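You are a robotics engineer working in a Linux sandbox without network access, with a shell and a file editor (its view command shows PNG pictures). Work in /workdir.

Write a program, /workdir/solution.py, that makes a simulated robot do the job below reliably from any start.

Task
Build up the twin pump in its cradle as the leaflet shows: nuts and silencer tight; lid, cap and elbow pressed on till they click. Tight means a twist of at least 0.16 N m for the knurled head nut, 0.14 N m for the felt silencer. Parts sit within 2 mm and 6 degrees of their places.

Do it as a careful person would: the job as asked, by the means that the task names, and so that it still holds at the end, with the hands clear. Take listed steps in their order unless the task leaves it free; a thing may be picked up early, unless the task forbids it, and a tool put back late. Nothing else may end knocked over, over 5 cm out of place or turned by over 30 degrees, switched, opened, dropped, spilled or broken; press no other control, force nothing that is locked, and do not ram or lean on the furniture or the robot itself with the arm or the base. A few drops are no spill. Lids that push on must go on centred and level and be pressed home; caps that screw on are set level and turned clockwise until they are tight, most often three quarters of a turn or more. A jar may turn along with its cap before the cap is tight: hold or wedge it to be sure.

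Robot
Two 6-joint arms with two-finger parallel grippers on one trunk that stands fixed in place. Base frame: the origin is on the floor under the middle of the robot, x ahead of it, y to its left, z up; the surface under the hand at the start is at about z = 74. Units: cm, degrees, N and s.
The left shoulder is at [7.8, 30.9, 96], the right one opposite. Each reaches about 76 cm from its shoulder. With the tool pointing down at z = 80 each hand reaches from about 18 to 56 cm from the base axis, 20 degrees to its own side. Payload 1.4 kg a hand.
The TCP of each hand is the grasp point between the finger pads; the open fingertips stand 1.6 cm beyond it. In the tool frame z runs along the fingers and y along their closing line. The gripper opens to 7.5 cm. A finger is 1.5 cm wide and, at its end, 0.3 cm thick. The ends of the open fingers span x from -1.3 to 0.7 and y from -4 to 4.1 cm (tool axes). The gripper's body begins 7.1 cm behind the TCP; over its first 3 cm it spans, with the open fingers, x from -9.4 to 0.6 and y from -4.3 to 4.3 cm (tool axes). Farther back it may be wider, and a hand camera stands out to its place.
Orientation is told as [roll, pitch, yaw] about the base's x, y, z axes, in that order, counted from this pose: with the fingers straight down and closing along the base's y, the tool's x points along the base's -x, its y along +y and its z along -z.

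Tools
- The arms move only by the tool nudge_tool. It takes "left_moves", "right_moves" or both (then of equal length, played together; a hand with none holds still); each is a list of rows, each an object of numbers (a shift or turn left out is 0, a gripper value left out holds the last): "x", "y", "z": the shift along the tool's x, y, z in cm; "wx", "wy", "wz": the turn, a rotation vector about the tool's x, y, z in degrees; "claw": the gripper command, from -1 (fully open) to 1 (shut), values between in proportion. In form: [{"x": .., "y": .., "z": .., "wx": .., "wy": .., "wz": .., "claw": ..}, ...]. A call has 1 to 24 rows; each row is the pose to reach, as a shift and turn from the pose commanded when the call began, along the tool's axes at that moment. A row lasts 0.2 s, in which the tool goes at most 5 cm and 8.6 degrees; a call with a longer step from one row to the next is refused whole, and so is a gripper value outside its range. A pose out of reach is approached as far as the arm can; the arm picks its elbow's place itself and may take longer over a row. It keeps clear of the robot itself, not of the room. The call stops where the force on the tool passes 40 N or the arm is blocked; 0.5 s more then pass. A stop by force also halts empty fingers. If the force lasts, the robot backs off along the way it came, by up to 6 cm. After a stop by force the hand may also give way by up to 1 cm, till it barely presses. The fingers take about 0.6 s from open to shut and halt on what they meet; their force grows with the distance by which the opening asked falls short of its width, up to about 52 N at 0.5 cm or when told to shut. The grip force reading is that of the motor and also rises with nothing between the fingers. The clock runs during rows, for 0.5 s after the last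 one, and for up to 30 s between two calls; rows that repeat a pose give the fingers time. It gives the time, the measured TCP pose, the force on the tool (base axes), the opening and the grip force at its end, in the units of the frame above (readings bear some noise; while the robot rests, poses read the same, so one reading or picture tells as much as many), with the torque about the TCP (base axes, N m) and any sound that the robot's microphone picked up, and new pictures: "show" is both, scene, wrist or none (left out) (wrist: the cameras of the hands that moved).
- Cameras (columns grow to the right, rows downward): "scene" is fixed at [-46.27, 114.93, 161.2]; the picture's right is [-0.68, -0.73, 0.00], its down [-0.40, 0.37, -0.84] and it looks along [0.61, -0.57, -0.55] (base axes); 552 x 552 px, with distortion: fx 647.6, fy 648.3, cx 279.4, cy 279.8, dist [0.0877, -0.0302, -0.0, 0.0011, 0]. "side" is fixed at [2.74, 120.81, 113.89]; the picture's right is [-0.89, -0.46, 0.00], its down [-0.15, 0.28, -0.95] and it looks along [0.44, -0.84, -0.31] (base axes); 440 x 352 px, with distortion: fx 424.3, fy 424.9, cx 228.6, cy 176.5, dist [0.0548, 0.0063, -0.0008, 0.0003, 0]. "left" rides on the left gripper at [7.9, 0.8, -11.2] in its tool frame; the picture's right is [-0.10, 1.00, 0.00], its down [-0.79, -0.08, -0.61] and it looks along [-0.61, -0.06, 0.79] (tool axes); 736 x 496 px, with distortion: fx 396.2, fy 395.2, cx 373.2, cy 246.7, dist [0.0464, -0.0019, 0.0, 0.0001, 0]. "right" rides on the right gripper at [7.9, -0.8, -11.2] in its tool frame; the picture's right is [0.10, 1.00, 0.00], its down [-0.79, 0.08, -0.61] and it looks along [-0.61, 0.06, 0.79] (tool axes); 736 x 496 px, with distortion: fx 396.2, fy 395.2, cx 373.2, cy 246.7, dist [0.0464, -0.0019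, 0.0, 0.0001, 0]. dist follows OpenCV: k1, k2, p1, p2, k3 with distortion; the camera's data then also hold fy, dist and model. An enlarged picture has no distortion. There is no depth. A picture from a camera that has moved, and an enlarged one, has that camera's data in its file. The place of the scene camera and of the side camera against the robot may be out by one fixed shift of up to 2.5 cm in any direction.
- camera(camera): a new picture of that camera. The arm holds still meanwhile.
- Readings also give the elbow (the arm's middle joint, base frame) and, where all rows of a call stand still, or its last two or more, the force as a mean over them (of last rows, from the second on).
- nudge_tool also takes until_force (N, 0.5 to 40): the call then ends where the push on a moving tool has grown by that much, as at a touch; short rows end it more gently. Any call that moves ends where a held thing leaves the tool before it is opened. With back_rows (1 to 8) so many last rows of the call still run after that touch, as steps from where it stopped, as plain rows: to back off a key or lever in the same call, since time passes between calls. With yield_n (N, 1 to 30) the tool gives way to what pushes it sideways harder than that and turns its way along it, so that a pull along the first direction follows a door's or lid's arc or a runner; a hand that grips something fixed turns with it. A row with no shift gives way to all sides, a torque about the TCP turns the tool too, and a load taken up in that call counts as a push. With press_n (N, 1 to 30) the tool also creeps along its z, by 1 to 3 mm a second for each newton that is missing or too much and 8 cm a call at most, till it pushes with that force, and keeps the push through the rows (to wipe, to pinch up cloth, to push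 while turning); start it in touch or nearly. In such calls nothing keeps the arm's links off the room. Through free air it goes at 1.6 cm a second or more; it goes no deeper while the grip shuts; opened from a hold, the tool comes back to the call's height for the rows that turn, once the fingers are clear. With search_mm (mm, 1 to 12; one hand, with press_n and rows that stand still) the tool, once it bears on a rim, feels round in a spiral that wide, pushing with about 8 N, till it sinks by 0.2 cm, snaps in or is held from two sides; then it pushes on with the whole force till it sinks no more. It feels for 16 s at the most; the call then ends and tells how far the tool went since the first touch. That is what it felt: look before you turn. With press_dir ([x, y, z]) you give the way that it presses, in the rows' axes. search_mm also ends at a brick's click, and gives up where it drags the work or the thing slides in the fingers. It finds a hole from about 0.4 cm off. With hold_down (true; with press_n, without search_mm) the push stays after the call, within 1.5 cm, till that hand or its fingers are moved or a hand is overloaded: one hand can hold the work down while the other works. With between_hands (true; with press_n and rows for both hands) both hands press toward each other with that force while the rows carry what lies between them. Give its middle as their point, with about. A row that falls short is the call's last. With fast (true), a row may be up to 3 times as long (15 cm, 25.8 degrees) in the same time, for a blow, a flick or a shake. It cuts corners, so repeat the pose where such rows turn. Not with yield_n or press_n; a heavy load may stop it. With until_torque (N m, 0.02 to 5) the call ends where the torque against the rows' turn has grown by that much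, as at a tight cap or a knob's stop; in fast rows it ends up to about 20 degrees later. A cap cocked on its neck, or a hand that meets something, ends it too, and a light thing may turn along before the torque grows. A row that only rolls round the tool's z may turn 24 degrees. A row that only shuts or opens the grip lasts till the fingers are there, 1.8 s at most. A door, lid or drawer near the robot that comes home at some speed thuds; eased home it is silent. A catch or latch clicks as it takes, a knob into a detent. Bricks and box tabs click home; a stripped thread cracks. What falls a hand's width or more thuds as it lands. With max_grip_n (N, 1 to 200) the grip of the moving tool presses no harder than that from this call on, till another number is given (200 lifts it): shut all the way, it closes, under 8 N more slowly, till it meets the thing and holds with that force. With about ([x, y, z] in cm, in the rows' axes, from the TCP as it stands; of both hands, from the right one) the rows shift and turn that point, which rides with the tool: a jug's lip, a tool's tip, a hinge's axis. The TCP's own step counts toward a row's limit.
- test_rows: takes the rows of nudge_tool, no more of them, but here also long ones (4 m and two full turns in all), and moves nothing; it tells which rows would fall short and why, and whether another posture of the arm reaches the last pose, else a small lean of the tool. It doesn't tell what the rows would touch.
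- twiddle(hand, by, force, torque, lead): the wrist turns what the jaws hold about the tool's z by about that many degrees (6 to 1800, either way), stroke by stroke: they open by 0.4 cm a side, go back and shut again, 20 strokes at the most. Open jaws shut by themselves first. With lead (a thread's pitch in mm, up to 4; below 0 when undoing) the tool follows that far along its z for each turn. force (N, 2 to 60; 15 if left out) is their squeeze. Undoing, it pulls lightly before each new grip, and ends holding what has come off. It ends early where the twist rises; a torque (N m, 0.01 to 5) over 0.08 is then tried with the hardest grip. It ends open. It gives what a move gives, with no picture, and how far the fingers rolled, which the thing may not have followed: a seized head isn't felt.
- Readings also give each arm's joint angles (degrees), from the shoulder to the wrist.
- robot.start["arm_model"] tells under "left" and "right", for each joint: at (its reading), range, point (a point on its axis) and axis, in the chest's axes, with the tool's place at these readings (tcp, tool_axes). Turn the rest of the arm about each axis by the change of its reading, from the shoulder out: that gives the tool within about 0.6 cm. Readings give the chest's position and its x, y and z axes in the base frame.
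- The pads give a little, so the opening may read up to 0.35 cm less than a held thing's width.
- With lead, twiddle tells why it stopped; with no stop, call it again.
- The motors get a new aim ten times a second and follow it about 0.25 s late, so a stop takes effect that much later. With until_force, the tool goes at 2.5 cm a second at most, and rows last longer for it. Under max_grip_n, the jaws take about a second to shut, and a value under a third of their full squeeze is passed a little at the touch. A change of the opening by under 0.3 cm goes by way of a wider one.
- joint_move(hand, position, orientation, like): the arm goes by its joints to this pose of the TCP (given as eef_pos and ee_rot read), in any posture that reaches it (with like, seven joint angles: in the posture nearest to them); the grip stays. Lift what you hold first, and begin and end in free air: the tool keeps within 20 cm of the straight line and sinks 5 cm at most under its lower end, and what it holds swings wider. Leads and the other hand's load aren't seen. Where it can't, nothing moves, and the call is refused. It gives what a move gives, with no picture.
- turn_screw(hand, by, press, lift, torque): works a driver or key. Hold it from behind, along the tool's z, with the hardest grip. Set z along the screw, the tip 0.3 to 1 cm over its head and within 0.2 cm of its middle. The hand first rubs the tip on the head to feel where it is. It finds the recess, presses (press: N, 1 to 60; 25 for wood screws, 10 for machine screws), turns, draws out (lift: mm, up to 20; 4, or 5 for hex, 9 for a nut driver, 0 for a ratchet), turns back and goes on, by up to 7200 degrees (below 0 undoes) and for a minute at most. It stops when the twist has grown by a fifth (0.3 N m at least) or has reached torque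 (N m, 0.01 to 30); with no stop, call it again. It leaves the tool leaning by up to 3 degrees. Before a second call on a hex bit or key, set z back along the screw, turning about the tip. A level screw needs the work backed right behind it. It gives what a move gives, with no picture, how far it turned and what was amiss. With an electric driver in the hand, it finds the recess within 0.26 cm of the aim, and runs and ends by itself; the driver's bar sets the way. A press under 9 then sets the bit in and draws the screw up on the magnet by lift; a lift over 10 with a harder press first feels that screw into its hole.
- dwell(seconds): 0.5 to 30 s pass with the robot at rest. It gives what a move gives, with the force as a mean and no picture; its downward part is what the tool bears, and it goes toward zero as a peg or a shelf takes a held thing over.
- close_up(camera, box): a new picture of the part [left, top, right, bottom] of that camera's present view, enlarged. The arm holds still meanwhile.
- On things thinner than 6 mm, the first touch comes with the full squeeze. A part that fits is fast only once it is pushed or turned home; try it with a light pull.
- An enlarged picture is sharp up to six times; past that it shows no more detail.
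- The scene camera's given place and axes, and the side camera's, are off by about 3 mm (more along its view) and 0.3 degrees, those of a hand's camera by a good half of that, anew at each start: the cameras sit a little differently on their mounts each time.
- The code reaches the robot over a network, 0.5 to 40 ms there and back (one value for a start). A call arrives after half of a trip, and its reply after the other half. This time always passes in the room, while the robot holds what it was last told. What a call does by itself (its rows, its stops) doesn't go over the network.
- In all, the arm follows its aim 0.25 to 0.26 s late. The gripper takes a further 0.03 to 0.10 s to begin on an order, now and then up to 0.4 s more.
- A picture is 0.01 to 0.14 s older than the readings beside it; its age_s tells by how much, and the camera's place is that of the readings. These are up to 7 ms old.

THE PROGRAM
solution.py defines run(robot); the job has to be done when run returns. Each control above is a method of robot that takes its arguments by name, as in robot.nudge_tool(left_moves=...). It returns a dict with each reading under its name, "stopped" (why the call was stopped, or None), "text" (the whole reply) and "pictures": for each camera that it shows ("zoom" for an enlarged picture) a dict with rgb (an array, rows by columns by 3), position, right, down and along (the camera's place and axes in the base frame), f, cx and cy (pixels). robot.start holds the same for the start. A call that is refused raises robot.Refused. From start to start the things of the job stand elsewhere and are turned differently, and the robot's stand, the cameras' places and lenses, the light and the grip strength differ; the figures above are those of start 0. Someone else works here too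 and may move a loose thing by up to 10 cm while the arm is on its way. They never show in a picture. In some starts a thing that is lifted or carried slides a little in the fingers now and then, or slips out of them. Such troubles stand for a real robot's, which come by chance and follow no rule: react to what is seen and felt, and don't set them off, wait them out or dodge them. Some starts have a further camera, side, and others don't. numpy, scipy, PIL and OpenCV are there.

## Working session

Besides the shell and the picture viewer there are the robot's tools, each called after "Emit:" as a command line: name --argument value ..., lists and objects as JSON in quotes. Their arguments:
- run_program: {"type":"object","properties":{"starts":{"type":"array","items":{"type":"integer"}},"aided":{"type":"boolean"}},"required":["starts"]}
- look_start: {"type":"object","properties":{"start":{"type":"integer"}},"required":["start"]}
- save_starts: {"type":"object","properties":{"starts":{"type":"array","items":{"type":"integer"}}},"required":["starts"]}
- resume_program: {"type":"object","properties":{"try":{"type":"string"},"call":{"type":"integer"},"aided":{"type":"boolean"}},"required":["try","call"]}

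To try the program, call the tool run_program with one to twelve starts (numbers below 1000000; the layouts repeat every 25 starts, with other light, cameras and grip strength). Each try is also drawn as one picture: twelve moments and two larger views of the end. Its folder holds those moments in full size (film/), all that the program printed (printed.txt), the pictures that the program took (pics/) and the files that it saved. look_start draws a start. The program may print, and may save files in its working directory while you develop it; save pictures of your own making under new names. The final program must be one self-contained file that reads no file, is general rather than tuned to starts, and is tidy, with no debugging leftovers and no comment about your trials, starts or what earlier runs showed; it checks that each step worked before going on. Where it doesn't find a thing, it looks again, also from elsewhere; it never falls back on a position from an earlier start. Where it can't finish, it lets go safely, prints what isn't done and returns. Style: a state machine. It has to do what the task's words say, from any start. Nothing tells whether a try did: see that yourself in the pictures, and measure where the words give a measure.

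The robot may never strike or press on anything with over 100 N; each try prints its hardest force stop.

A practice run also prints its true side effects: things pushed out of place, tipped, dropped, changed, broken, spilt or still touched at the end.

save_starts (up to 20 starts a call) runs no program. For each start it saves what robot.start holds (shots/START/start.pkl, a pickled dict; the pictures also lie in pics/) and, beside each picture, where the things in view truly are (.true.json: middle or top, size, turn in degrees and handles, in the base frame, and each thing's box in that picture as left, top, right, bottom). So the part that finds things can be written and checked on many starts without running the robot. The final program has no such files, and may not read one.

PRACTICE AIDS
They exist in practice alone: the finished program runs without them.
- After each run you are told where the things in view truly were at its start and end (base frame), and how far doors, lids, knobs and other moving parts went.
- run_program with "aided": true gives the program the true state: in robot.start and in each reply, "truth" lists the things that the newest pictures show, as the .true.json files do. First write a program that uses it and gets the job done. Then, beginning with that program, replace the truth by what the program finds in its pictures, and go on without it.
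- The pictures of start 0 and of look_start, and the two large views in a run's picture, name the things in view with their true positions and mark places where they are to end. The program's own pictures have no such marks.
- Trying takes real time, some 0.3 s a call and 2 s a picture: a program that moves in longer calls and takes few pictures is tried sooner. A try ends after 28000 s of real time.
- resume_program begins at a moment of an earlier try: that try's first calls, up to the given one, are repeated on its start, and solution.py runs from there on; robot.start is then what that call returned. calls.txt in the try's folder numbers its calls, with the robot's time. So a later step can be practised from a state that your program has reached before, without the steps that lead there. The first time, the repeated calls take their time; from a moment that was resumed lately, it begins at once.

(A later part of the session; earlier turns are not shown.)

```bash
cd /workdir && cat src/f_bench.py src/h_job.py | head -c 29900
```

```text
# ---------------------------------------------------------------- what stands on the table

def upright_poses(places, yaws, z):
    """Level poses at each of the places with each of the yaws."""
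    poses = np.array([pose([0, 0, z], yaw=yaw) for yaw in yaws])[None].repeat(len(places), 0)
    poses[..., :2, 3] = np.asarray(places)[:, None, :2]
    return poses.reshape(-1, 4, 4)


class Bench:
    """What is known of the table: the pump with its fitted parts, the loose parts and the furniture.

    `margin` is the gap that the hands keep to all this when they go for a part: the usual one, a narrow one, or one
    that uses up what the hands' model has to spare.
    """

    NEAR_EDGE = 16.5
    USUAL, NARROW, LEAST = 0.3, 0.08, -0.25
    BARE_PUMP = pump_shape()

    def __init__(self, gauge):
        self.gauge, self.margin = gauge, self.USUAL
        self.loose, self.fitted, self.fixtures = [], [], []
        self.leaflets = self.votes = None

    # -- the pump and the furniture

    def find_pump(self, view, camera):
        """Looks for the cradle anywhere on the table. Returns the fit of the pump, or None."""
        poses = inverse(camera) @ upright_poses(np.mgrid[25:70, -60:60].reshape(2, -1).T, [0], BED)
        match, shown = CRADLE_PAINT.match(view, poses)
        best = np.argmax(match * (shown > 0.6))
        fit = Fit(view, self.BARE_PUMP, poses[best], spread([1.5, 1.5, 1.0], [1.0, 1.0, 3.0])).run()
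        return fit if match[best] > 0.55 and fit.score > 0.55 else None

    def place_pump(self, where):
        self.gauge.place_pump(pose([*where[:2, 3], BED], yaw=yaw_of(where)))
        places = np.mgrid[16:32:1.0, -48:49:1.5].reshape(2, -1).T + where[:2, 3]
        self.leaflets = upright_poses(places, range(-12, 13, 3), TABLE)
        self.votes = np.zeros(len(self.leaflets))

    def note_leaflet(self, view, camera, cover):
        """Adds up, for each place where the leaflet may stand, how well its rim fits this picture."""
        hidden = self.mask(view, camera, Shape().add(cover, camera), 25.0)
        inward = unit(np.clip(LEAFLET_RIM, [0.6, -20, 2], [14.3, 20, 26]) - LEAFLET_RIM)
        poses = inverse(camera) @ self.leaflets
        for points, gain, loss in ((LEAFLET_RIM + 0.9 * inward, 1, 1), (LEAFLET_RIM - 1.1 * inward, -1, 0)):
            seen = points @ poses[:, :3, :3].transpose(0, 2, 1) + poses[:, None, :3, 3]
            pixels = view.project(seen)
            cells = pixels.clip(0, view.size - 1).astype(int)
            shown = view.holds(pixels) & (seen[..., 2] > 5) & ~hidden[cells[..., 1], cells[..., 0]]
            paper = view.colour("paper", pixels)
            self.votes += (shown * (gain * paper - loss * (1 - paper))).sum(1)

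    def furniture(self):
        """The robot's trunk, the wall, the rails at the table's ends and the leaflet."""
        shape = Shape().add(TRUNK)
        if self.leaflets is None:
            return shape
        x, y = self.gauge.pump[:2, 3]
        shape.prism(outline(4, 300, 0, (x + 49, y)), TABLE, 200)
        for end in (y - 66, y + 67):
            shape.prism(outline(80, 6, 0, (x + 12, end)), TABLE, TABLE + 5)
            shape.prism(outline(10, 8, 0, (x + 45, end)), TABLE, 200)
        likely = self.leaflets[self.votes >= self.votes.max() - 3]
        corners = LEAFLET.solids[0].corners
        return shape.solid(np.concatenate([carry(where, corners) for where in likely[::len(likely) // 40 + 1]]))

    def assembly(self):
        """The pump with the parts fitted so far, in its own frame."""
        shape = Shape().add(self.BARE_PUMP)
        for part in self.fitted:
            shape.add(part.kind.shape, part.pose)
        return shape

    def obstacles(self, *without):
        """All that stands on the table but for these parts. Parts that topple easily get a wider berth."""
        shape = self.furniture()
        if self.leaflets is None:
            return shape.prism(outline(70, 200, 0, (55, 0)), TABLE, TABLE + 19)
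        shape.add(self.assembly(), self.gauge.pump, edges=False)
        for fixture, where in self.fixtures:
            shape.add(fixture, where, edges=False)
        for part in self.loose:
            if part not in without:
                shape.add(part.kind.berth, part.pose, edges=False)
        return shape

    def blinds(self):
        """What may hide loose parts."""
        return self.furniture().add(self.assembly(), self.gauge.pump, edges=False)

    def floor(self, spacing):
        """A grid over the table top that is within reach, and which of its points are free of furniture."""
        x, y = self.gauge.pump[:2, 3]
        grid = np.stack(np.meshgrid(np.arange(self.NEAR_EDGE + 1, x + 42, spacing), np.arange(y - 60, y + 61, spacing),
                                    [TABLE], indexing="ij"), -1)[:, :, 0]
        reach = np.hypot(grid[..., 0] - 6, np.abs(grid[..., 1]) - 30)
        return grid, (reach < 79) & (np.abs(carry(inverse(self.gauge.pump), grid)[..., :2]) > [6.5, 11.3]).any(-1)

    # -- loose parts

    def parts(self, kind):
        """The loose parts of a kind, upright or fallen."""
        return [part for part in self.loose if part.kind.upright is kind]

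    @staticmethod
    def mask(view, camera, blinds, depth=None):
        """The pixels at which something stands before the table."""
        columns, rows = np.meshgrid(*(np.arange(0, count, 4) + 1.5 for count in view.size))
        rays = view.rays(np.c_[columns.ravel(), rows.ravel()]) @ camera[:3, :3].T
        if depth is None:
            depth = ((camera[2, 3] - TABLE - 0.1) / np.maximum(-rays[:, 2], 0.2))[:, None]
        hidden = blinds.hides(camera[:3, 3], camera[:3, 3] + rays * depth, 0.12).reshape(columns.shape)
        return cv2.dilate(hidden.astype(np.uint8), np.ones((2, 2))).repeat(4, 0).repeat(4, 1) > 0

    @staticmethod
    def well_seen(lens, camera, points, far=55.0):
        """Which of these points lie in the picture, near enough and steeply enough below the camera."""
        seen = carry(inverse(camera), points)
        distance = np.linalg.norm(seen, axis=-1)
        steep = camera[2, 3] - points[..., 2] > np.minimum(0.012 * distance, 0.55) * distance
        return (seen[..., 2] > 4) & lens.holds(lens.project(seen)) & (distance < far) & steep

    def candidates(self, view, camera, hidden, kind, rest):
        """Poses at which the colours of this kind show, the best first."""
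        spacing = 0.3 if kind.radius < 3 else 0.45
        grid, free = self.floor(spacing)
        colour, probes, _ = kind.paint.groups[0]
        tops = grid + UP * (rest + probes[0, :, 2].mean())
        free &= self.well_seen(view, camera, tops)
        pixels = view.project(carry(inverse(camera), tops[free]))
        cells = pixels.astype(int)
        coloured = np.zeros(free.shape, np.uint8)
        coloured[free] = (view.colour(colour, pixels) > 0.5) & ~hidden[cells[:, 1], cells[:, 0]]
        away = cv2.distanceTransform(1 - coloured, cv2.DIST_L2, 3) * spacing
        hollow = kind in (SLEEVE, GASKET)
        poses = upright_poses(grid[free & (away < (2.6 if hollow else 0.5))], range(0, kind.period or 1, 15), TABLE + rest)
        match, shown = kind.paint.match(view, inverse(camera) @ poses, hidden)
        match *= (shown > 0.65) * (0.9 + 0.1 * shown)
        order = np.argsort(-match)[:(match > 0.72).sum()]
        return poses[order]

    def scan(self, view, camera, cover, kinds):
        """Brings the list of loose parts up to date with a picture. `kinds` has an entry for each part to be found."""
        hidden = self.mask(view, camera, self.blinds().add(cover, camera))
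        for part in self.loose:
            if self.should_show(view, camera, hidden, part):
                part.belief -= 1
        self.loose = [part for part in self.loose if part.belief > 0]
        explained = Shape()
        for kind in KINDS:
            sighted = [part for form in [kind] + kind.fallen if form in kinds
                       for part in self.spot(view, camera, cover, hidden, form, Shape().add(explained))]
            known = sorted(self.parts(kind), key=lambda part: (-part.belief, -part.clarity))
            for surplus in known[kinds.count(kind):]:
                surplus.belief = min(surplus.belief, 2)
            for part in sighted + known[:kinds.count(kind)]:
                if part.belief > 1 or part in sighted and part.clarity > 0.62:
                    explained.add(part.body(), part.pose, edges=False)
        self.note_fixtures()

    def spot(self, view, camera, cover, hidden, kind, explained):
        """Enters and yields the parts of one kind that show where nothing `explained` does."""
        eye = camera[:3, 3]
        for rest in kind.rests:
            poses = self.candidates(view, camera, hidden, kind, rest)
            for _ in range(6):
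                rays = poses[:, :3, 3] + UP * kind.height - eye
                poses = poses[~explained.hides(eye, eye + rays * (TABLE - eye[2]) / rays[:, 2:], 0.2)]
                if not len(poses):
                    break
                part = Part(kind, poses[0], rest)
                if self.identify(view, camera, cover, hidden, part):
                    self.note(part)
                    explained.add(part.body(), part.pose, edges=False)
                    yield part
                apart = np.linalg.norm(poses[:, :2, 3] - poses[0, :2, 3], axis=1) > 0.6 * kind.radius + 0.6
                turned = poses[:, :3, 0] @ poses[0, :3, 0] < 0.9
                poses = poses[apart | turned & (kind is not kind.upright)]

    def identify(self, view, camera, cover, hidden, part):
        """Tells whether a supposed part is truly there, and sets its pose and rank by its edges."""
        kind, worth = part.kind, 1 / (1 + (norm(part.place - camera[:3, 3]) / 70) ** 2)
        for known in self.loose:
            turned = wrap(yaw_of(known.pose) - yaw_of(part.pose), kind.period or 1e-6)
            if known.kind is kind and norm(known.place - part.place) < 0.8 and abs(turned) < 15 and known.rank > 0.8 * worth:
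                return True
        doubt = spread([0.35, 0.35, 0.12], [2 * kind.LEAN, 2 * kind.LEAN, 8 if kind.period else 0.1])
        fit = max((Fit(view, kind.shape, inverse(camera) @ part.pose @ pose(yaw=yaw), doubt, cover).run(1, 400)
                   for yaw in ((0, 90) if kind is LID else (0,))), key=lambda fit: fit.rank)
        paints = [kind.paint, STAND_PAINT] if part.fixture is STAND else [kind.paint]
        match = min(paint.match(view, fit.pose[None], hidden)[0][0] for paint in paints)
        part.pose, part.clarity, part.rank = camera @ fit.pose, fit.score * match, fit.score * match * worth
        return fit.score > 0.62 and match > 0.75

    def note(self, part):
        """Enters a sighting: as a known part, or as a new one that takes the place of less likely ones."""
        rivals = [known for known in self.loose if known.clashes(part)]
        twins = [known for known in rivals if known.kind.upright is part.kind.upright]
        if twins:
            twins[0].confirm(part)
            self.loose = [known for known in self.loose if known not in twins[1:]]
        elif all(part.outweighs(known) for known in rivals):
            self.loose = [known for known in self.loose if known not in rivals] + [part]

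    def should_show(self, view, camera, hidden, part):
        """Tells whether nothing keeps this part from showing in the picture, and yet its colours don't."""
        corners = carry(part.pose, part.kind.hull)
        others = Shape()
        for other in self.loose:
            if other is not part:
                others.add(other.kind.shape, other.pose, edges=False)
        if not self.well_seen(view, camera, corners, 45).all() or others.hides(camera[:3, 3], corners, 0.5).any():
            return False
        near = upright_poses(part.place[:2] + np.mgrid[-1:1.1:0.25, -1:1.1:0.25].reshape(2, -1).T,
                             [yaw_of(part.pose)], part.place[2])
        match, shown = part.kind.paint.match(view, inverse(camera) @ near, hidden)
        return shown.min() > 0.95 and match.max() < 0.6

    def note_fixtures(self):
        """The pipe's holder and the gaskets' stands stay where these parts were seen on them."""
        for part in self.loose:
            if part.fixture and part.belief > 1:
                self.fixtures = [(shape, where) for shape, where in self.fixtures if norm((where[:3, 3] - part.place)[:2]) > 4]
                self.fixtures.append((part.fixture, shifted(part.level, -part.rest * UP)))


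# ---------------------------------------------------------------- the job

class Step:
    """One part of the leaflet and its seat in the pump's frame."""

    def __init__(self, kind, x, y, z, yaw=0.0):
        self.kind, self.seat = kind, pose([x, y, z], yaw=yaw)
        self.clear = max(kind.lead + 1.5, 19.5 - z if abs(y) > 3 else 0)
        self.tilts = (0, 10, 20, 30, 40) if kind in (NUT, ELBOW, SILENCER) else (10, 20) if kind is LID else (0, 10, 20)


def leaflet_steps():
    steps = [Step(CAPACITOR, 6, 0, 7.93), Step(LID, -4.5, 0, 10.1), Step(CAP, 6, 0, 13.47)]
    for kind, z in ((SLEEVE, 10.7), (PLATE, 13.96), (REED, 14.9), (GASKET, 14.9)):
        steps += [Step(kind, 0, y, z) for y in BANKS]
    steps += [Step(BLACK_HEAD, 0, 6, 15.2), Step(SILVER_HEAD, 0, -6, 15.2, 180)]
    steps += [Step(NUT, x, y, 17.3) for y in BANKS for x in STUDS]
    return steps + [Step(ELBOW, 0, -7.2, 16.63), Step(SILENCER, 0, 7.2, 16.75), Step(PIPE, 0, 0, 16.5)]


class Plan:
    """Which hand takes which part how, where it brings it, and the state that does so."""

    def __init__(self, cost, hand, part, grasp, target, then):
        self.cost, self.hand, self.part, self.grasp, self.target, self.then = cost, hand, part, grasp, target, then


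class Planner:
    """Finds ways to get a part to its seat: straight, by way of a place on the table, after clearing a way to it, or
    after dragging it nearer.

    An end is a plan for a part wherever it lies: to seat it or, if it has fallen over, to stand it up.
    """

    TILTS = [*range(-40, 46, 5), 48, 51, 55]

    def __init__(self, bench, fitter, step, failed=()):
        self.bench, self.fitter, self.hands, self.step, self.failed = bench, fitter, (fitter, fitter.other), step, failed
        bench.margin = Bench.USUAL
        self.ends = {step.kind: [end for grasp in step.kind.grasps(step.tilts) for end in self.seating(grasp, grasp)]}

    def plan(self):
        """The best plan for any of the loose parts of the kind, or None."""
        parts = self.bench.parts(self.step.kind) if self.ends[self.step.kind] else []
        for part in parts:
            if part.kind not in self.ends:
                self.ends[part.kind] = list(self.rightings(part))
        ways = self.direct, self.staged, self.cleared, self.dragged
        for margin, way in [*itertools.product((Bench.USUAL, Bench.NARROW), ways), *itertools.product([Bench.LEAST], ways[1:])]:
            self.bench.margin = margin
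            plans = [plan for part in parts for plan in way(part, self.bench.obstacles(part))]
            if plans:
                return min(plans, key=lambda plan: plan.cost + 5 * (plan.part.belief < 2))
        return None

    def seating(self, taken, grasp):
        """The best end on the seat, if any, for a part that is `taken` in one way and then held with this grasp."""
        kind, fitter, pump = self.step.kind, self.fitter, self.bench.gauge.pump
        seats, obstacles, assembly = kind.alike(self.step.seat), self.bench.obstacles(), self.bench.assembly()
        tools = withdrawn(grasp.tool(pump @ seats), 1, 0.6)
        costs = fitter.rate(tools, grasp.loose, obstacles, 20, self.step.clear, 0.05)
        for k, eye in enumerate((inverse(pump) @ tools @ fitter.mount)[:, :3, 3]):
            if np.isfinite(costs[k]):
                hidden = assembly.hides(eye, carry(seats[k], kind.hull) + (kind.lead + 0.5) * UP, 0.3).mean()
                costs[k] += 8 * hidden if hidden < 0.27 else np.inf
        if kind.fastening == "screw":
            free = fitter.free_to_turn(grasp.hold, grasp.wide, pose(0.5 * UP) @ pump @ seats, obstacles)
            room = np.cumprod([np.roll(free, k) for k in range(13)], 0).sum(0)
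            costs += np.where(room > 3, 0.3 * (13 - room), np.inf)
        if np.isfinite(costs.min()):
            yield Plan(costs.min() + 0.04 * abs(grasp.tilt), fitter, None, taken, seats[np.argmin(costs)], "bring")

    def rightings(self, part):
        """The ends for a part that has fallen over."""
        kind, obstacles = self.step.kind, self.bench.obstacles(part)
        for taken in part.kind.grasps(self.TILTS):
            grasp = part.kind.righted(taken)
            if abs(grasp.tilt) <= 60:
                yield from self.seating(taken, grasp)
            for hand in self.hands if abs(grasp.tilt) <= 55 and abs(grasp.tilt) + abs(taken.tilt) > 80 else ():
                poses, ways, costs = self.places(hand, kind, grasp, part.place, obstacles)
                if len(poses):
                    costs += np.minimum(self.direct_costs(kind, poses, obstacles), 9)
                    yield Plan(costs.min() + 6, hand, None, taken, ways[np.argmin(costs)], "stand_up")

    def shunned(self, hand, part, grasp):
        """The added cost of a way that is like those which have gone wrong."""
        return 1.5 * sum(plan.hand is hand and abs(plan.grasp.tilt - grasp.tilt) < 4 and norm(plan.part.place - part.place) < 5
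                         for plan in self.failed)

    def direct_costs(self, kind, poses, obstacles):
        """For each pose of the part, the cost of the best end from there."""
        costs = [end.cost + end.hand.pick_costs(kind, end.grasp, poses, obstacles)[0] for end in self.ends[kind]]
        return np.min(costs + [np.full(len(poses), np.inf)], 0)

    def remoteness(self, poses):
        """How far each pose is beyond the fitter's easy reach."""
        return np.maximum(np.linalg.norm((poses[..., :3, 3] - self.fitter.chain.foot)[..., :2], axis=-1) - 42, 0)

    def direct(self, part, obstacles):
        for end in self.ends[part.kind]:
            cost = end.cost + end.hand.pick_costs(part.kind, end.grasp, part.level[None], obstacles)[0][0]
            if np.isfinite(cost):
                yield Plan(cost + self.shunned(end.hand, part, end.grasp), end.hand, part, end.grasp, end.target, end.then)

    def places(self, hand, kind, grasp, origin, obstacles, toll=0.015):
        """Where a hand can set a part down: the poses, the way it holds the part in each, and the costs.

        Each cm from the origin costs `toll`.
        """
        grid, free = self.bench.floor(2.0)
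        room = obstacles.gaps(grid[free] + 0.5 * UP, kind.radius, 4.0)
        spots, room = upright_poses(grid[free], [0], TABLE)[room > 1.0], room[room > 1.0]
        far = np.linalg.norm((spots[:, :3, 3] - hand.chain.foot)[:, :2], axis=1)
        worth = room - 0.2 * self.remoteness(spots) - 0.2 * np.maximum(np.abs(far - 36 - 0.35 * grasp.tilt) - 8, 0)
        best = np.argsort(toll * np.linalg.norm(spots[:, :3, 3] - origin, axis=1) - worth)[:30]
        poses = upright_poses(spots[best, :3, 3], range(0, kind.period or 1, 20), TABLE)
        costs, ways = hand.pick_costs(kind, grasp, poses, obstacles)
        costs += toll * np.linalg.norm(poses[:, :3, 3] - origin, axis=1)
        return (values[np.isfinite(costs)] for values in (poses, ways, costs))

    def takes(self, part, obstacles):
        """Which hands can take the part with which grasps, and at what cost; the best first."""
        grasps = part.kind.grasps(self.TILTS)
        for offer in (grasps * (self.bench.margin > 0), [variant for grasp in grasps for variant in grasp.squeezed()]):
            takes = [(hand.pick_costs(part.kind, grasp, part.level[None], obstacles)[0][0] + 0.03 * abs(grasp.tilt)
                      + 0.08 * abs(grasp.sway) + self.shunned(hand, part, grasp), hand, grasp)
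                     for hand in self.hands for grasp in offer]
            takes = sorted((take for take in takes if np.isfinite(take[0])), key=lambda take: take[0])
            if takes:
                break
        return takes

    def staged(self, part, obstacles):
        halfway = []
        for cost, hand, grasp in self.takes(part, obstacles)[:6]:
            poses, ways, puts = self.places(hand, part.kind, grasp.plain(), part.place, obstacles)
            if len(poses):
                totals = cost + puts + self.direct_costs(part.kind, poses, obstacles)
                if np.isfinite(totals.min()):
                    return [Plan(totals.min(), hand, part, grasp, ways[np.argmin(totals)], "stage")]
                totals = cost + puts + 0.3 * self.remoteness(poses)
                if self.remoteness(poses[np.argmin(totals)]) < self.remoteness(part.pose) - 4:
                    halfway.append(Plan(totals.min() + 10, hand, part, grasp, ways[np.argmin(totals)], "stage"))
        return halfway

    def cleared(self, part, obstacles):
        """Plans that set aside a neighbour which keeps the hands from the part."""
        near = [other for other in self.bench.loose if other is not part and not other.rest and norm(other.place - part.place) < 16]
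        blockers = {other: cost for cost, hand, grasp in self.takes(part, self.bench.obstacles(part, *near))[3::-1] for other in near
                    if np.isinf(hand.pick_costs(part.kind, grasp, part.level[None], Shape().add(other.kind.berth, other.pose))[0])}
        for other, later in blockers.items():
            obstacles = self.bench.obstacles(other)
            elsewhere = Shape().add(obstacles).prism(circle(14, part.place[:2], 12), TABLE - 1, TABLE + 0.1)
            for cost, hand, grasp in self.takes(other, obstacles)[:2]:
                _, ways, puts = self.places(hand, other.kind, grasp.plain(), other.place, elsewhere)
                if len(ways):
                    yield Plan(later + cost + puts.min(), hand, other, grasp, ways[np.argmin(puts)], "stage")

    def dragged(self, part, obstacles):
        kind = part.kind
        if part.rest or kind.rim is None:
            return
        shifts = np.array([length * level_dir(angle) for angle in range(0, 360, 15) for length in (3, 5, 7, 10, 13)])
        track = carry(part.level, kind.bulk) + shifts[:, None, None] * np.linspace(0, 1, 8)[:, None, None]
        gaps = obstacles.gaps(track, 0.0, 2.5).min(2)
        free = (gaps > np.minimum(0.5 * gaps[:, :1] - 0.1, 1.0)).all(1) & (track[:, -1, :, 0].min(1) > Bench.NEAR_EDGE + 2)
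        shifts, gaps = shifts[free], gaps[free]
        if not len(shifts):
            return
        ends = upright_poses(part.place + shifts, [yaw_of(part.pose)], TABLE)
        for hand in self.hands:
            if norm((part.place - hand.chain.foot)[:2]) > 78:
                continue
            later = np.min([hand.pick_costs(kind, grasp, ends, obstacles)[0] + 0.06 * grasp.tilt
                            for grasp in kind.grasps([0, 15, 30, 40])], 0)
            far = np.linalg.norm((ends[:, :3, 3] - hand.chain.foot)[:, :2], axis=1)
            hemmed = 9 - obstacles.gaps(ends[:, :3, 3] + 10 * UP, 0.0, 9.0)
            totals = np.minimum(later, 6 + 0.3 * np.abs(far - 40) + hemmed) + 0.05 * np.linalg.norm(shifts, axis=1) - 0.5 * gaps.min(1)
            best, shunned = np.inf, [plan.grasp for plan in self.failed if plan.hand is hand and plan.then == "drag"]
            for k in np.argsort(totals)[:40]:
                if totals[k] + 1.5 > best:
                    break
                cost, hook = hand.hook(part, shifts[k], obstacles, shunned)
                if totals[k] + cost < best:
                    best = totals[k] + cost
                    yield Plan(best, hand, part, hook, shifts[k], "drag")


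class Job:
    """The state machine. Each state is a method that returns the name of the next one."""

    MOVES, TROUBLES, STROKES = 30, 12, 24
    AT_THE_SEAT = ("insert", "start_thread", "screw", "release", "check", "inspect", "retake")

    def __init__(self, robot):
        self.robot, self.mishaps = robot, (Trouble, robot.Refused, ArithmeticError, LookupError, ValueError)
        self.bench = Bench(Gauge())
        self.hands = [Hand(robot, side, self.bench) for side in ("left", "right")]
        for hand, other in zip(self.hands, self.hands[::-1]):
            hand.other = other
        self.steps = leaflet_steps()
        self.fitter = self.plan = self.broken_off = None
        self.moves, self.troubles, self.failed, self.fast = 0, 0, [], False
        self.state = "prepare"

    def run(self):
        while self.state:
            self.advance()

    def advance(self):
        try:
            self.state = getattr(self, self.state)()
        except self.mishaps as trouble:
            print("%s: %s" % (self.state, trouble))
            self.troubles += 1
            if self.state != "recover":
                self.broken_off = self.state
            self.state = "recover" if self.troubles <= self.TROUBLES else "give_up"

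    @property
    def step(self):
        return self.steps[0]

    @property
    def needed(self):
        return [step.kind for step in self.steps]

    @property
    def sought(self):
        """The kinds to look for: all that are needed, and the next one fallen over if it has given trouble."""
        return self.needed + self.step.kind.fallen * (self.moves > 1 or self.moves > 0 and self.step.kind in self.lacking())

    def lacking(self, belief=1):
        """The kinds of which fewer parts are known so well than are still needed."""
        known = [part.kind.upright for part in self.bench.loose if part.belief >= belief]
        return [kind for kind in KINDS if known.count(kind) < self.needed.count(kind)]

    def use(self, hand):
        hand.other.park()
        return hand

    # -- getting to know the bench

    def prepare(self):
        for hand in self.hands:
            hand.leave(0, max(100 - hand.tool[2, 3], 1))
            hand.park()
            hand.find_mount()
        return "find_pump"

    def find_pump(self):
        for view, camera in self.overviews():
            fit = self.bench.find_pump(view, camera)
            if fit:
                self.bench.place_pump(camera @ fit.pose)
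                self.bench.note_leaflet(view, self.bench.gauge.pump @ inverse(fit.pose), Shape())
                return "calibrate"
        raise Trouble("the pump is not in sight")

    def overviews(self):
        """Pictures of the table with their cameras' poses: from the fixed cameras first, then from the hands."""
        for name in ("scene", "side"):
            if name in self.robot.start["pictures"]:
                view = View(self.robot.start["pictures"][name])
                yield view, view.stated
                view = View(self.robot.camera(camera=name)["pictures"][name])
                yield view, view.stated
        for hand in self.hands:
            for joints in self.use(hand).outlooks()[:6]:
                hand.travel(joints)
                yield hand.picture(), hand.camera

    def calibrate(self):
        """Learns each arm's errors by looking at the pump from several sides."""
        pump = self.bench.gauge.pump
        self.fitter = self.hands[0 if pump[1, 3] > 0 else 1]
        marks = carry(pump, np.r_[dots(11, (4, 8), (4, 3), (0, 0)), dots(18, (3.4, 6)), dots(1, (6, 11))])
        for hand in (self.fitter, self.fitter.other):
            postures = self.use(hand).outlooks(400)
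            worth = np.sqrt(hand.sees(postures, marks, Shape(), 55.0)).sum(1)
            seen = 0
            for _ in range(7):
                joints = postures[np.argmax(worth)]
                worth *= 1 - np.exp(-(np.linalg.norm(postures - joints, axis=1) / 60) ** 2)
                hand.travel(joints)
                seen += hand.see_pump(hand.picture(), None, 4, 2500)
                if seen == 3:
                    break
            else:
                raise Trouble("the pump doesn't show to the %s hand" % hand.side)
        return "survey"

    def survey(self):
        self.search(KINDS, belief=2)
        doubted = self.lacking(2)
        self.bench.loose = [part for part in self.bench.loose if part.belief > 1 or part.kind in doubted]
        return "choose"

    def search(self, kinds, near=None, belief=1):
        """Looks over the table with both hands till each part of these kinds has been seen `belief` times."""
        if not set(kinds) & set(self.lacking(belief)):
            return
        grid, free = self.bench.floor(2.0)
        cells = grid[free] + UP
        need = np.ones(len(cells)) if near is None else 0.02 + (np.linalg.norm(cells - near, axis=1) < 13)
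        offers, heeded = {}, []
        for hand in self.hands:
            postures = hand.outlooks()
            offers[hand] = postures, hand.sees(postures, cells, self.bench.blinds())
        last = next((hand for hand in self.hands if hand is getattr(self.plan, "hand", None)), self.fitter.other)
        for _ in range(28):
            gains = {hand: offers[hand][1] @ need * (1 if hand is last else 0.5) for hand in self.hands}
            last = max(self.hands, key=lambda hand: gains[hand].max())
            joints, values = (offer[np.argmax(gains[last])] for offer in offers[last])
            need *= 1 - 0.95 * np.sqrt(values)
            values[:] = 0
            self.use(last).travel(joints, Arm.OPEN)
            last.look_around(self.sought)
            wanted = set(kinds) & set(self.lacking(belief))
            if not wanted:
                return
            for part in self.bench.loose:
                spot = np.linalg.norm(cells - part.place, axis=1) < 3
                if part.belief < belief and part not in heeded:
                    need[spot] += 4
                    heeded.append(part)
                elif part.belief >= belief:
                    need[spot] = 0

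    # -- plannin
```

```bash
cd /workdir && cat src/f_bench.py src/h_job.py | tail -c +29901; cat scratch/surv.py
```

```text
g

    def choose(self):
        if not self.steps:
            return "finish"
        kind = self.step.kind
        self.plan, self.moves = None, self.moves + 1
        if self.moves > self.MOVES:
            return "give_up"
        if not self.bench.parts(kind):
            self.search([kind])
        self.plan = Planner(self.bench, self.fitter, self.step, self.failed).plan()
        if self.plan is None:
            self.bench.loose = [part for part in self.bench.loose if part.kind.upright is not kind and part.belief > 1]
            self.troubles += 2
            raise Trouble("no %s can be found and taken" % kind.name)
        return "approach"

    # -- moving parts

    def approach(self):
        plan, hand, part = self.plan, self.use(self.plan.hand), self.plan.part
        if plan.then != "drag":
            part.pose = hand.pick_costs(part.kind, plan.grasp, part.level[None], self.bench.obstacles(part))[1][0]
        hand.travel(hand.joints_for(withdrawn(plan.grasp.tool(part.level), 1.5, Hand.CLEAR)), plan.grasp.wide)
        before = part.place
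        form = part.kind
        hand.look_around(self.sought)
        if part.kind is not form:
            return "choose"
        seen = hand.see_part(part, 0.6)
        self.bench.loose = [other for other in self.bench.loose if other is not part and not (seen and other.clashes(part))]
        if seen is not False:
            self.bench.loose.append(part)
        if not seen:
            self.failed.append(plan)
            self.moves += 1
            self.search([form.upright], before)
            return "choose"
        tool = plan.grasp.tool(part.level)
        tools = [tool, shifted(tool, plan.target)] if plan.then == "drag" else [tool]
        if norm(part.place - before) > 1.5 or not hand.has_room(tools, plan.grasp.wide, part):
            return "choose"
        return "drag" if plan.then == "drag" else "take"

    def drag(self):
        plan, before = self.plan, self.plan.part.place
        plan.hand.drag(plan.part, plan.grasp, plan.target)
        if (plan.part.place - before) @ unit(plan.target) < 0.7:
            self.failed.append(plan)
        return "choose"

    def take(self):
        hand, part = self.plan.hand, self.plan.part
        hand.pick(part, self.plan.grasp)
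        if hand.askew or hand.barely_holds:
            print("the %s has slid in the fingers" % part.kind.name)
            self.failed.append(self.plan)
            return "set_down"
        return self.plan.then

    def stage(self):
        self.plan.hand.put(self.plan.target, self.needed)
        return "choose"

    def stand_up(self):
        self.plan.hand.right()
        return self.stage()

    def bring(self):
        hand, seat = self.fitter, self.plan.target
        hand.right()
        hand.travel(hand.joints_for(shifted(self.bench.gauge.pump @ seat, self.step.clear * UP) @ inverse(hand.hold)))
        view = hand.picture()
        hand.see_hold(view)
        hand.see_pump(view)
        return "set_down" if hand.askew else "insert"

    def insert(self):
        hand, seat, kind = self.fitter, self.plan.target, self.step.kind
        self.fast = False
        for _ in range(4):
            hand.settle(shifted(self.bench.gauge.pump @ seat, hand.over(seat) * UP) @ inverse(hand.hold),
                        hand.hold[:3, 3], 0.12, 0.5, 1.5, 3)
            hand.slide(shifted(self.bench.gauge.pump @ seat, (kind.lead + 0.6) * UP) @ inverse(hand.hold), 1.0)
            hand.line_up(seat, kind.lead + 0.45)
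            clicks = hand.clicks
            drop = max(0.35 - lowest_tip(inverse(hand.hold)), 0.6) if kind is GASKET else 0.35
            hand.enter(seat, drop if kind is GASKET else -0.6, 18 if kind.fastening == "click" else 7)
            if kind.fastening == "click":
                self.fast = hand.clicks > clicks
                if self.fast:
                    return "release"
            elif kind.fastening == "screw":
                if hand.over(seat) < kind.lead - 0.17:
                    return "start_thread"
            elif hand.over(seat) < min(kind.lead - 0.3, drop + 0.3):
                return "release"
            hand.leave(9, kind.lead + 1 - hand.over(seat), 0.8)
        raise Trouble("the %s doesn't go on" % kind.name)

    def start_thread(self):
        """Turns the part into its thread before the fingers first let go of it."""
        hand, part, seat = self.fitter, self.plan.part, self.plan.target
        spot = shifted(self.bench.gauge.pump @ seat, hand.over(seat) * UP)
        yaws = hand.yaw_at(spot, hand.hold) - np.arange(0, 220, 5.0)
        free = hand.free_to_turn(hand.hold, hand.grasp.wide, upright_poses(spot[None, :3, 3], yaws, spot[2, 3]),
                                 self.bench.obstacles())
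        hand.swing(spot, hand.hold, yaws[np.argmin(np.r_[True, free[3:], False]) + 1], 4.0,
                   push=hand.SCREW_PUSH, until_torque=0.3)
        height = hand.over(seat)
        hand.relax()
        hand.feel_hold()
        if height > part.kind.lead - 0.15:
            raise Trouble("the %s hasn't caught its thread" % part.kind.name)
        part.pose, hand.part = shifted(seat, hand.over(seat) * UP), None
        hand.grip(hand.grasp.loose, 2)
        hand.grip(hand.grasp.wide)
        return "screw"

    def screw(self):
        """Runs the part down stroke by stroke till it withstands a firm twist."""
        hand, part, seat, gauge = self.fitter, self.plan.part, self.plan.target, self.bench.gauge
        grasp, begin, end = hand.stroke_plan(part.kind, gauge.pump @ seat, self.bench.obstacles())
        spot = shifted(gauge.pump @ part.pose, 0.3 * UP)
        goal = grasp.tool(pose(spot[:3, 3], yaw=np.clip(hand.yaw_at(spot, grasp.hold), end, begin)))
        if norm((goal - hand.tool)[:3, 3]) > 2:
            hand.travel(hand.joints_for(shifted(goal, (grasp.depth + 1.5) * UP)), grasp.wide)
        hand.slide(goal, 1.5)
        for _ in range(self.STROKES):
            hand.swing(shifted(gauge.pump @ part.pose, 0.3 * UP), grasp.hold, begin, 8.0)
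            if not hand.see_seated(part, 50.0):
                raise Trouble("the %s doesn't show on its thread" % part.kind.name)
            height = (part.pose - seat)[2, 3]
            part.pose = shifted(seat, height * UP)
            spot = gauge.pump @ part.pose
            hand.settle(grasp.tool(pose(spot[:3, 3], yaw=begin)), hand.TIPS, 0.12, 0.1, 1.5, 4)
            hand.grip(0.0)
            self.fast = hand.wind(spot, grasp.hold, end, 8.0 if height > 0.24 else 4.0)
            hand.relax()
            hand.grip(grasp.wide)
            if self.fast:
                hand.lift_off(part)
                return "check"
        raise Trouble("the %s doesn't get tight" % part.kind.name)

    def release(self):
        hand, part = self.fitter, self.plan.part
        part.pose, hand.part = self.plan.target, None
        hand.grip(hand.grasp.loose, 2)
        hand.lift_off(part)
        return "check"

    def check(self):
        """Looks whether the part sits as it should."""
        hand, part, seat, kind = self.fitter, self.plan.part, self.plan.target, self.step.kind
        hand.grip(min(self.plan.grasp.width + 3, Arm.OPEN))
        part.pose = seat
        if not hand.see_seated(part):
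            return "inspect"
        return self.judge()

    def inspect(self):
        """Looks for the part on its seat from other sides."""
        hand, part, seat, pump = self.fitter, self.plan.part, self.plan.target, self.bench.gauge.pump
        postures = hand.outlooks()
        marks = carry(pump @ seat, part.kind.hull[part.kind.hull[:, 2] > part.kind.height / 2])
        for joints in postures[np.argsort(-hand.sees(postures, marks, self.bench.blinds(), 30.0).sum(1))[:3]]:
            hand.travel(joints, Arm.OPEN)
            part.pose = seat
            if hand.see_seated(part):
                return self.judge()
        print("the %s is not on its seat" % part.kind.name)
        return "choose"

    def judge(self):
        """Names the state that follows on seeing the part at its seat."""
        part, kind = self.plan.part, self.step.kind
        miss = inverse(self.plan.target) @ part.pose
        placed = norm(miss[:2, 3]) < 0.3 and tilt_of(miss) < 6 and (not kind.period or abs(yaw_of(miss)) < 6)
        if kind.fastening == "screw" and placed and not self.fast:
            return "screw"
        if not placed or miss[2, 3] > 0.3 or kind.fastening and not self.fast:
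            return "retake"
        self.bench.fitted.append(part)
        self.steps.pop(0)
        self.moves, self.troubles, self.failed = 0, 0, []
        return "choose"

    def retake(self):
        """Takes hold of a part that sits badly, to fit it anew."""
        hand, part, grasp, seat = self.fitter, self.plan.part, self.fitter.grasp, self.plan.target
        print("the %s doesn't sit right" % part.kind.name)
        self.troubles += 2
        if self.troubles > self.TROUBLES:
            return "give_up"
        where = self.bench.gauge.pump @ part.pose
        hand.travel(hand.joints_for(shifted(grasp.tool(where), self.step.clear * UP)), grasp.wide)
        hand.slide(shifted(grasp.tool(where), 0.5 * UP), 1.0)
        hand.seize(part, grasp, where)
        hand.leave(20, max(part.kind.lead + 1 - hand.over(seat), 0.5), 0.8)
        return "insert"

    # -- trouble and the end

    def recover(self):
        """Gets the hands clear, takes stock of what they hold, and names the state to go on with."""
        plan, dropped = self.plan, False
        for hand in self.hands:
            if hand.part and not hand.holds:
                hand.part, dropped = None, True
            hand.back_off()
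        if self.broken_off in ("prepare", "find_pump", "calibrate", "survey"):
            return "find_pump" if self.broken_off == "calibrate" else self.broken_off
        if plan is None:
            return "choose"
        if plan.hand.part:
            again = plan not in self.failed and self.broken_off != "set_down" and not plan.hand.askew
            self.failed.append(plan)
            return plan.then if again else "set_down"
        if self.broken_off in self.AT_THE_SEAT:
            return "inspect"
        if dropped:
            self.bench.loose.append(plan.part)
        else:
            self.failed.append(plan)
        return "choose"

    def set_down(self):
        """Puts the held part on a free place of the table, nearby if it can."""
        hand, planner = self.plan.hand, Planner(self.bench, self.fitter, self.step)
        origin = carry(hand.tool, hand.hold[:3, 3])
        for share, toll in itertools.product((1.0, 0.6, 0.0), (0.3, 0.015)):
            _, ways, costs = planner.places(hand, hand.part.kind, hand.as_held(share), origin, self.bench.obstacles(), toll)
            if len(ways):
                hand.put(ways[np.argmin(costs)], self.needed, share)
                return "choose"
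        raise Trouble("no place for the %s" % hand.part.kind.name)

    def give_up(self):
        print("Not done: " + ", ".join(step.kind.name for step in self.steps))
        for hand in self.hands:
            try:
                if hand.holds:
                    hand.back_off()
                    self.set_down()
                hand.part = None
                hand.back_off()
                hand.park()
            except self.mishaps as trouble:
                print("the %s hand stays where it is: %s" % (hand.side, trouble))
        return None

    def finish(self):
        for hand in self.hands:
            hand.park()
        print("The pump is built up.")
        return None


def run(robot):
    Job(robot).run()
"""replays surveys offline, optionally with a colour cast: surv.py SEED runs"""
from replay import *
Part.clarity=0.8
seed=int(sys.argv[1])
for run in sys.argv[2:]:
    run=os.path.basename(glob.glob('/workdir/runs/*_start'+run)[-1]); L=open(folder(run)+'/log.txt').read()
    a=int(re.search(r'(\d+) +[\d.]+ SURVEY',L).group(1)); m=re.search(r'(\d+) +[\d.]+ CHOOSE',L); b=int(m.group(1)) if m else 9999
    job=at(run,a); B=job.bench; rng=np.random.default_rng(seed+int(run[-3:])); cast=[(np.exp(rng.normal(size=3)*.04+rng.normal()*.12),np.exp(rng.normal()*.12)) for _ in range(2)]
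    done=None; cs=calls(run,a+1,b); cl={}
    for c in cs:
        j=at(run,c); v,h0=pic(j,run,c); k=j.hands.index(h0); h=job.hands[k]; h.joints,h.aim,h.width=h0.joints,h0.aim,h0.width
        if seed:
            I=v.rgb*cast[k][0]; g=I.mean(2,keepdims=True); v.rgb=(g+(I-g)*cast[k][1]).clip(0,255).astype(np.uint8)
        h.see_pump(v); B.note_leaflet(v,h.camera,h.cover()); B.scan(v,h.camera,h.cover(),job.needed)
        if not job.lacking(2) and done is None: done=cs.index(c)+1
    print(run,len(cs),'done',done,'lack1',[k.name for k in job.lacking(1)],'lack2',[k.name for k in job.lacking(2)],'extra',[(p.kind.name,p.belief,round(float(p.clarity),2)) for p in B.loose if len(B.parts(p.kind))>job.needed.count(p.kind) and p.belief<3],'min',min((round(float(p.clarity),2),p.kind.name) for p in B.loose),flush=True)
```

```bash
cd /workdir && cat scratch/c2.py; cat replay.py; ls runs/032_start170 | head -20; head -c 2500 runs/032_start170/log.txt
```

```text
from replay import *
run='033_start181'; job=at(run,28); B=job.bench; P0=np.array([29,42,74])
old=Bench.identify
def ident(s,view,camera,cover,hidden,part):
    p=part.place.copy(); r=old(s,view,camera,cover,hidden,part)
    if norm(p-P0)<5: print('    id',part.kind.name,p[:2].round(1),r,round(part.rank*(1+(norm(part.place-camera[:3,3])/70)**2),2))
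    return r
Bench.identify=ident
for c in calls(run,30,93):
    j=at(run,c); v,h0=pic(j,run,c); h=job.hands[j.hands.index(h0)]; h.joints,h.aim,h.width=h0.joints,h0.aim,h0.width
    h.see_pump(v); B.note_leaflet(v,h.camera,h.cover()); B.scan(v,h.camera,h.cover(),job.needed)
    s=carry(inverse(h.camera),P0[None]); vis=s[0,2]>3 and v.holds(v.project(s))[0]
    if vis: print(c,round(norm(s)),[(form(p.kind),p.place[:2].round(1).tolist(),p.belief) for p in B.loose if norm(p.place-P0)<5])
"""offline: job=at(run,call) -> state of last checkpoint with the joints of that call; view,hand=pic(job,run,call)"""
from dev import *
import re, dev
from PIL import Image
import __main__
class Refused(Exception): pass
__main__.Refused=Refused
def folder(run): return glob.glob('/workdir/runs/%s'%run)[0]
def at(run,call):
    d=folder(run); n=max(k for k in (int(os.path.basename(f)[:-4]) for f in glob.glob(d+'/ck/*.pkl')) if k<=call)
    job=U(open('%s/ck/%d.pkl'%(d,n),'rb')).load(); last=None
    for b in open(d+'/texts.txt').read().split('\n#'):
        k=int(re.match(r'#?(\d+)',b).group(1))
        if k>call: break
        if k>n: last=b
    if last:
        for h in job.hands:
            g=lambda name: json.loads(re.search(r'%s_%s: (.*)'%(h.side,name),last).group(1))
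            try:
                j=h.joints.copy(); h.take({h.side+'_'+k:g(k) for k in('eef_pos','ee_rot','width','wrist_force')})
                if np.abs(h.joints-j).max()>0.2: h.aim=h.joints.copy()
            except AttributeError: pass
    return job
def files(run):
    d=folder(run); cs=[int(l.split()[0]) for l in open(d+'/calls.txt') if re.search('camera|close_up',l)]
    return dict(zip(cs,sorted((f for f in glob.glob(d+'/pics/*.png') if '/000_' not in f),key=lambda f:int(os.path.basename(f).split('_')[0]))))
def pic(job,run,call):
    f=files(run)[call]; p=json.load(open(f[:-3]+'json')); p['rgb']=np.array(Image.open(f).convert('RGB'))
    v=View(p); return v,min(job.hands,key=lambda h:norm(h.camera[:3,3]-p['position']))
def calls(run,a,b,what='left|right|zoom'):
    return [c for c,f in files(run).items() if a<=c<=b and re.search(what,os.path.basename(f))]
def crop(view,camera,point,half=60,img=None):
    c=view.project(carry(inverse(camera),np.array([point],float)))[0].astype(int); I=np.pad(view.rgb if img is None else img,((300,300),(300,300),(0,0)))
    c=c.clip(-200,view.size+200)+300; return I[c[1]-half:c[1]+half,c[0]-half:c[0]+half]
calls.txt
ck
creep.txt
film
film.png
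log.txt
ov
pics
printed.txt
solution.py
texts.txt
   0    0.0 PREPARE capacitor  cpu 0
   3    3.8    regain False [ 0.11  0.55 -0.64 -0.52 -0.5   0.47]
   4    5.4    grip 2.60 -> 2.63 0.00
   5    5.4    fit other 0.92 122 [ 0.1  -0.01 -0.    0.12 -0.1   0.07]
   6    7.2    grip 7.50 -> 7.50 0.10
   7    7.2    fit other 0.96 134 [-0.02 -0.    0.02 -0.02  0.05  0.09]
  10   12.5    regain False [-0.2  -0.87  0.54 -0.69 -0.4  -0.36]
  11   14.0    grip 2.60 -> 2.65 0.00
  12   14.0    fit other 0.96 122 [ 0.03  0.08  0.11  0.04 -0.03 -0.11]
  13   15.6    grip 7.50 -> 7.51 0.00
  14   15.6    fit other 0.98 134 [-0.02  0.    0.03  0.04  0.07 -0.03]
  14   15.6 FIND_PUMP capacitor  cpu 0
  14   15.6    fit pump 0.77 1030 [ 0.54  1.41  0.52  0.32 -0.07  0.42]
  14   15.6 CALIBRATE capacitor  cpu 1
  16   18.3    fit pump 0.88 980 [ 0.52 -0.54 -0.15  0.53 -0.13 -2.11]
  18   22.5    fit pump 0.88 905 [-0.32 -0.29 -0.04 -0.56  0.27  0.08]
  21   29.2    fit pump 0.86 767 [ 0.52  0.45 -0.22 -0.07 -0.47 -0.02]
  25   39.0    fit pump 0.89 822 [-0.09  1.64  0.62  2.13 -0.64 -2.86]
  27   44.6    fit pump 0.87 1007 [-0.01  0.11  0.27  0.18  0.05 -0.14]
  29   47.7    fit pump 0.87 805 [ 0.13  0.33  0.16  0.55 -0.2  -0.  ]
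  29   47.7 SURVEY capacitor  cpu 3
  31   51.8    fit pump 0.00 0 [0. 0. 0. 0. 0. 0.]
  31   51.8    scan 4 sure 0 []
  33   55.3    fit pump 0.85 597 [ 0.04  0.04  0.04  0.08 -0.   -0.04]
  33   55.3    scan 7 sure 3 []
  35   59.1    fit pump 0.86 718 [-0.05 -0.05 -0.05 -0.06 -0.03  0.04]
  35   59.1    scan 7 sure 4 []
  39   68.7    fit pump 0.00 0 [0. 0. 0. 0. 0. 0.]
  39   68.7    scan 13 sure 4 []
  42   76.6    fit pump 0.80 50 [-0.31  0.54 -0.37  0.48 -0.08 -0.07]
  42   76.6    scan 13 sure 10 []
  44   79.6    fit pump 0.96 90 [-0.03  0.25 -0.17  0.08 -0.19  0.14]
  44   79.6    scan 14 sure 12 []
  46   83.5    fit pump 0.00 0 [0. 0. 0. 0. 0. 0.]
  46   83.5    scan 15 sure 12 []
  48   86.2    fit pump 0.00 0 [0. 0. 0. 0. 0. 0.]
  48   86.2    scan 15 sure 13 []
  50   89.0    fit pump 0.89 679 [-0.05  0.19 -0.1   0.33  0.06 -0.04]
  50   89.0    scan 15 sure 14 []
  53   96.2    fit pump 0.00 0 [0. 0. 0. 0. 0. 0.]
  53   96.2    scan 15 sure 14 []
  55  101.8    fit pump 0.00 0 [0. 0. 0. 0. 0. 0.]
  55  101.8    scan 16 sure 15 []
  57  105.0    fit pump 0.93 342 [-0.07  0.17 -0.05  0.07 -0.01 -0.01]
  57  105.0    scan 16 sure 16 []
  60  113.3    fit pump 0.00 0 [0. 0. 0. 0. 0. 0.]
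  60  113.3    scan 17 sure 16 []
  63  121.3    fit pump 0.00 0 [0. 0. 0. 0. 0. 0.]
  63  121.3
```

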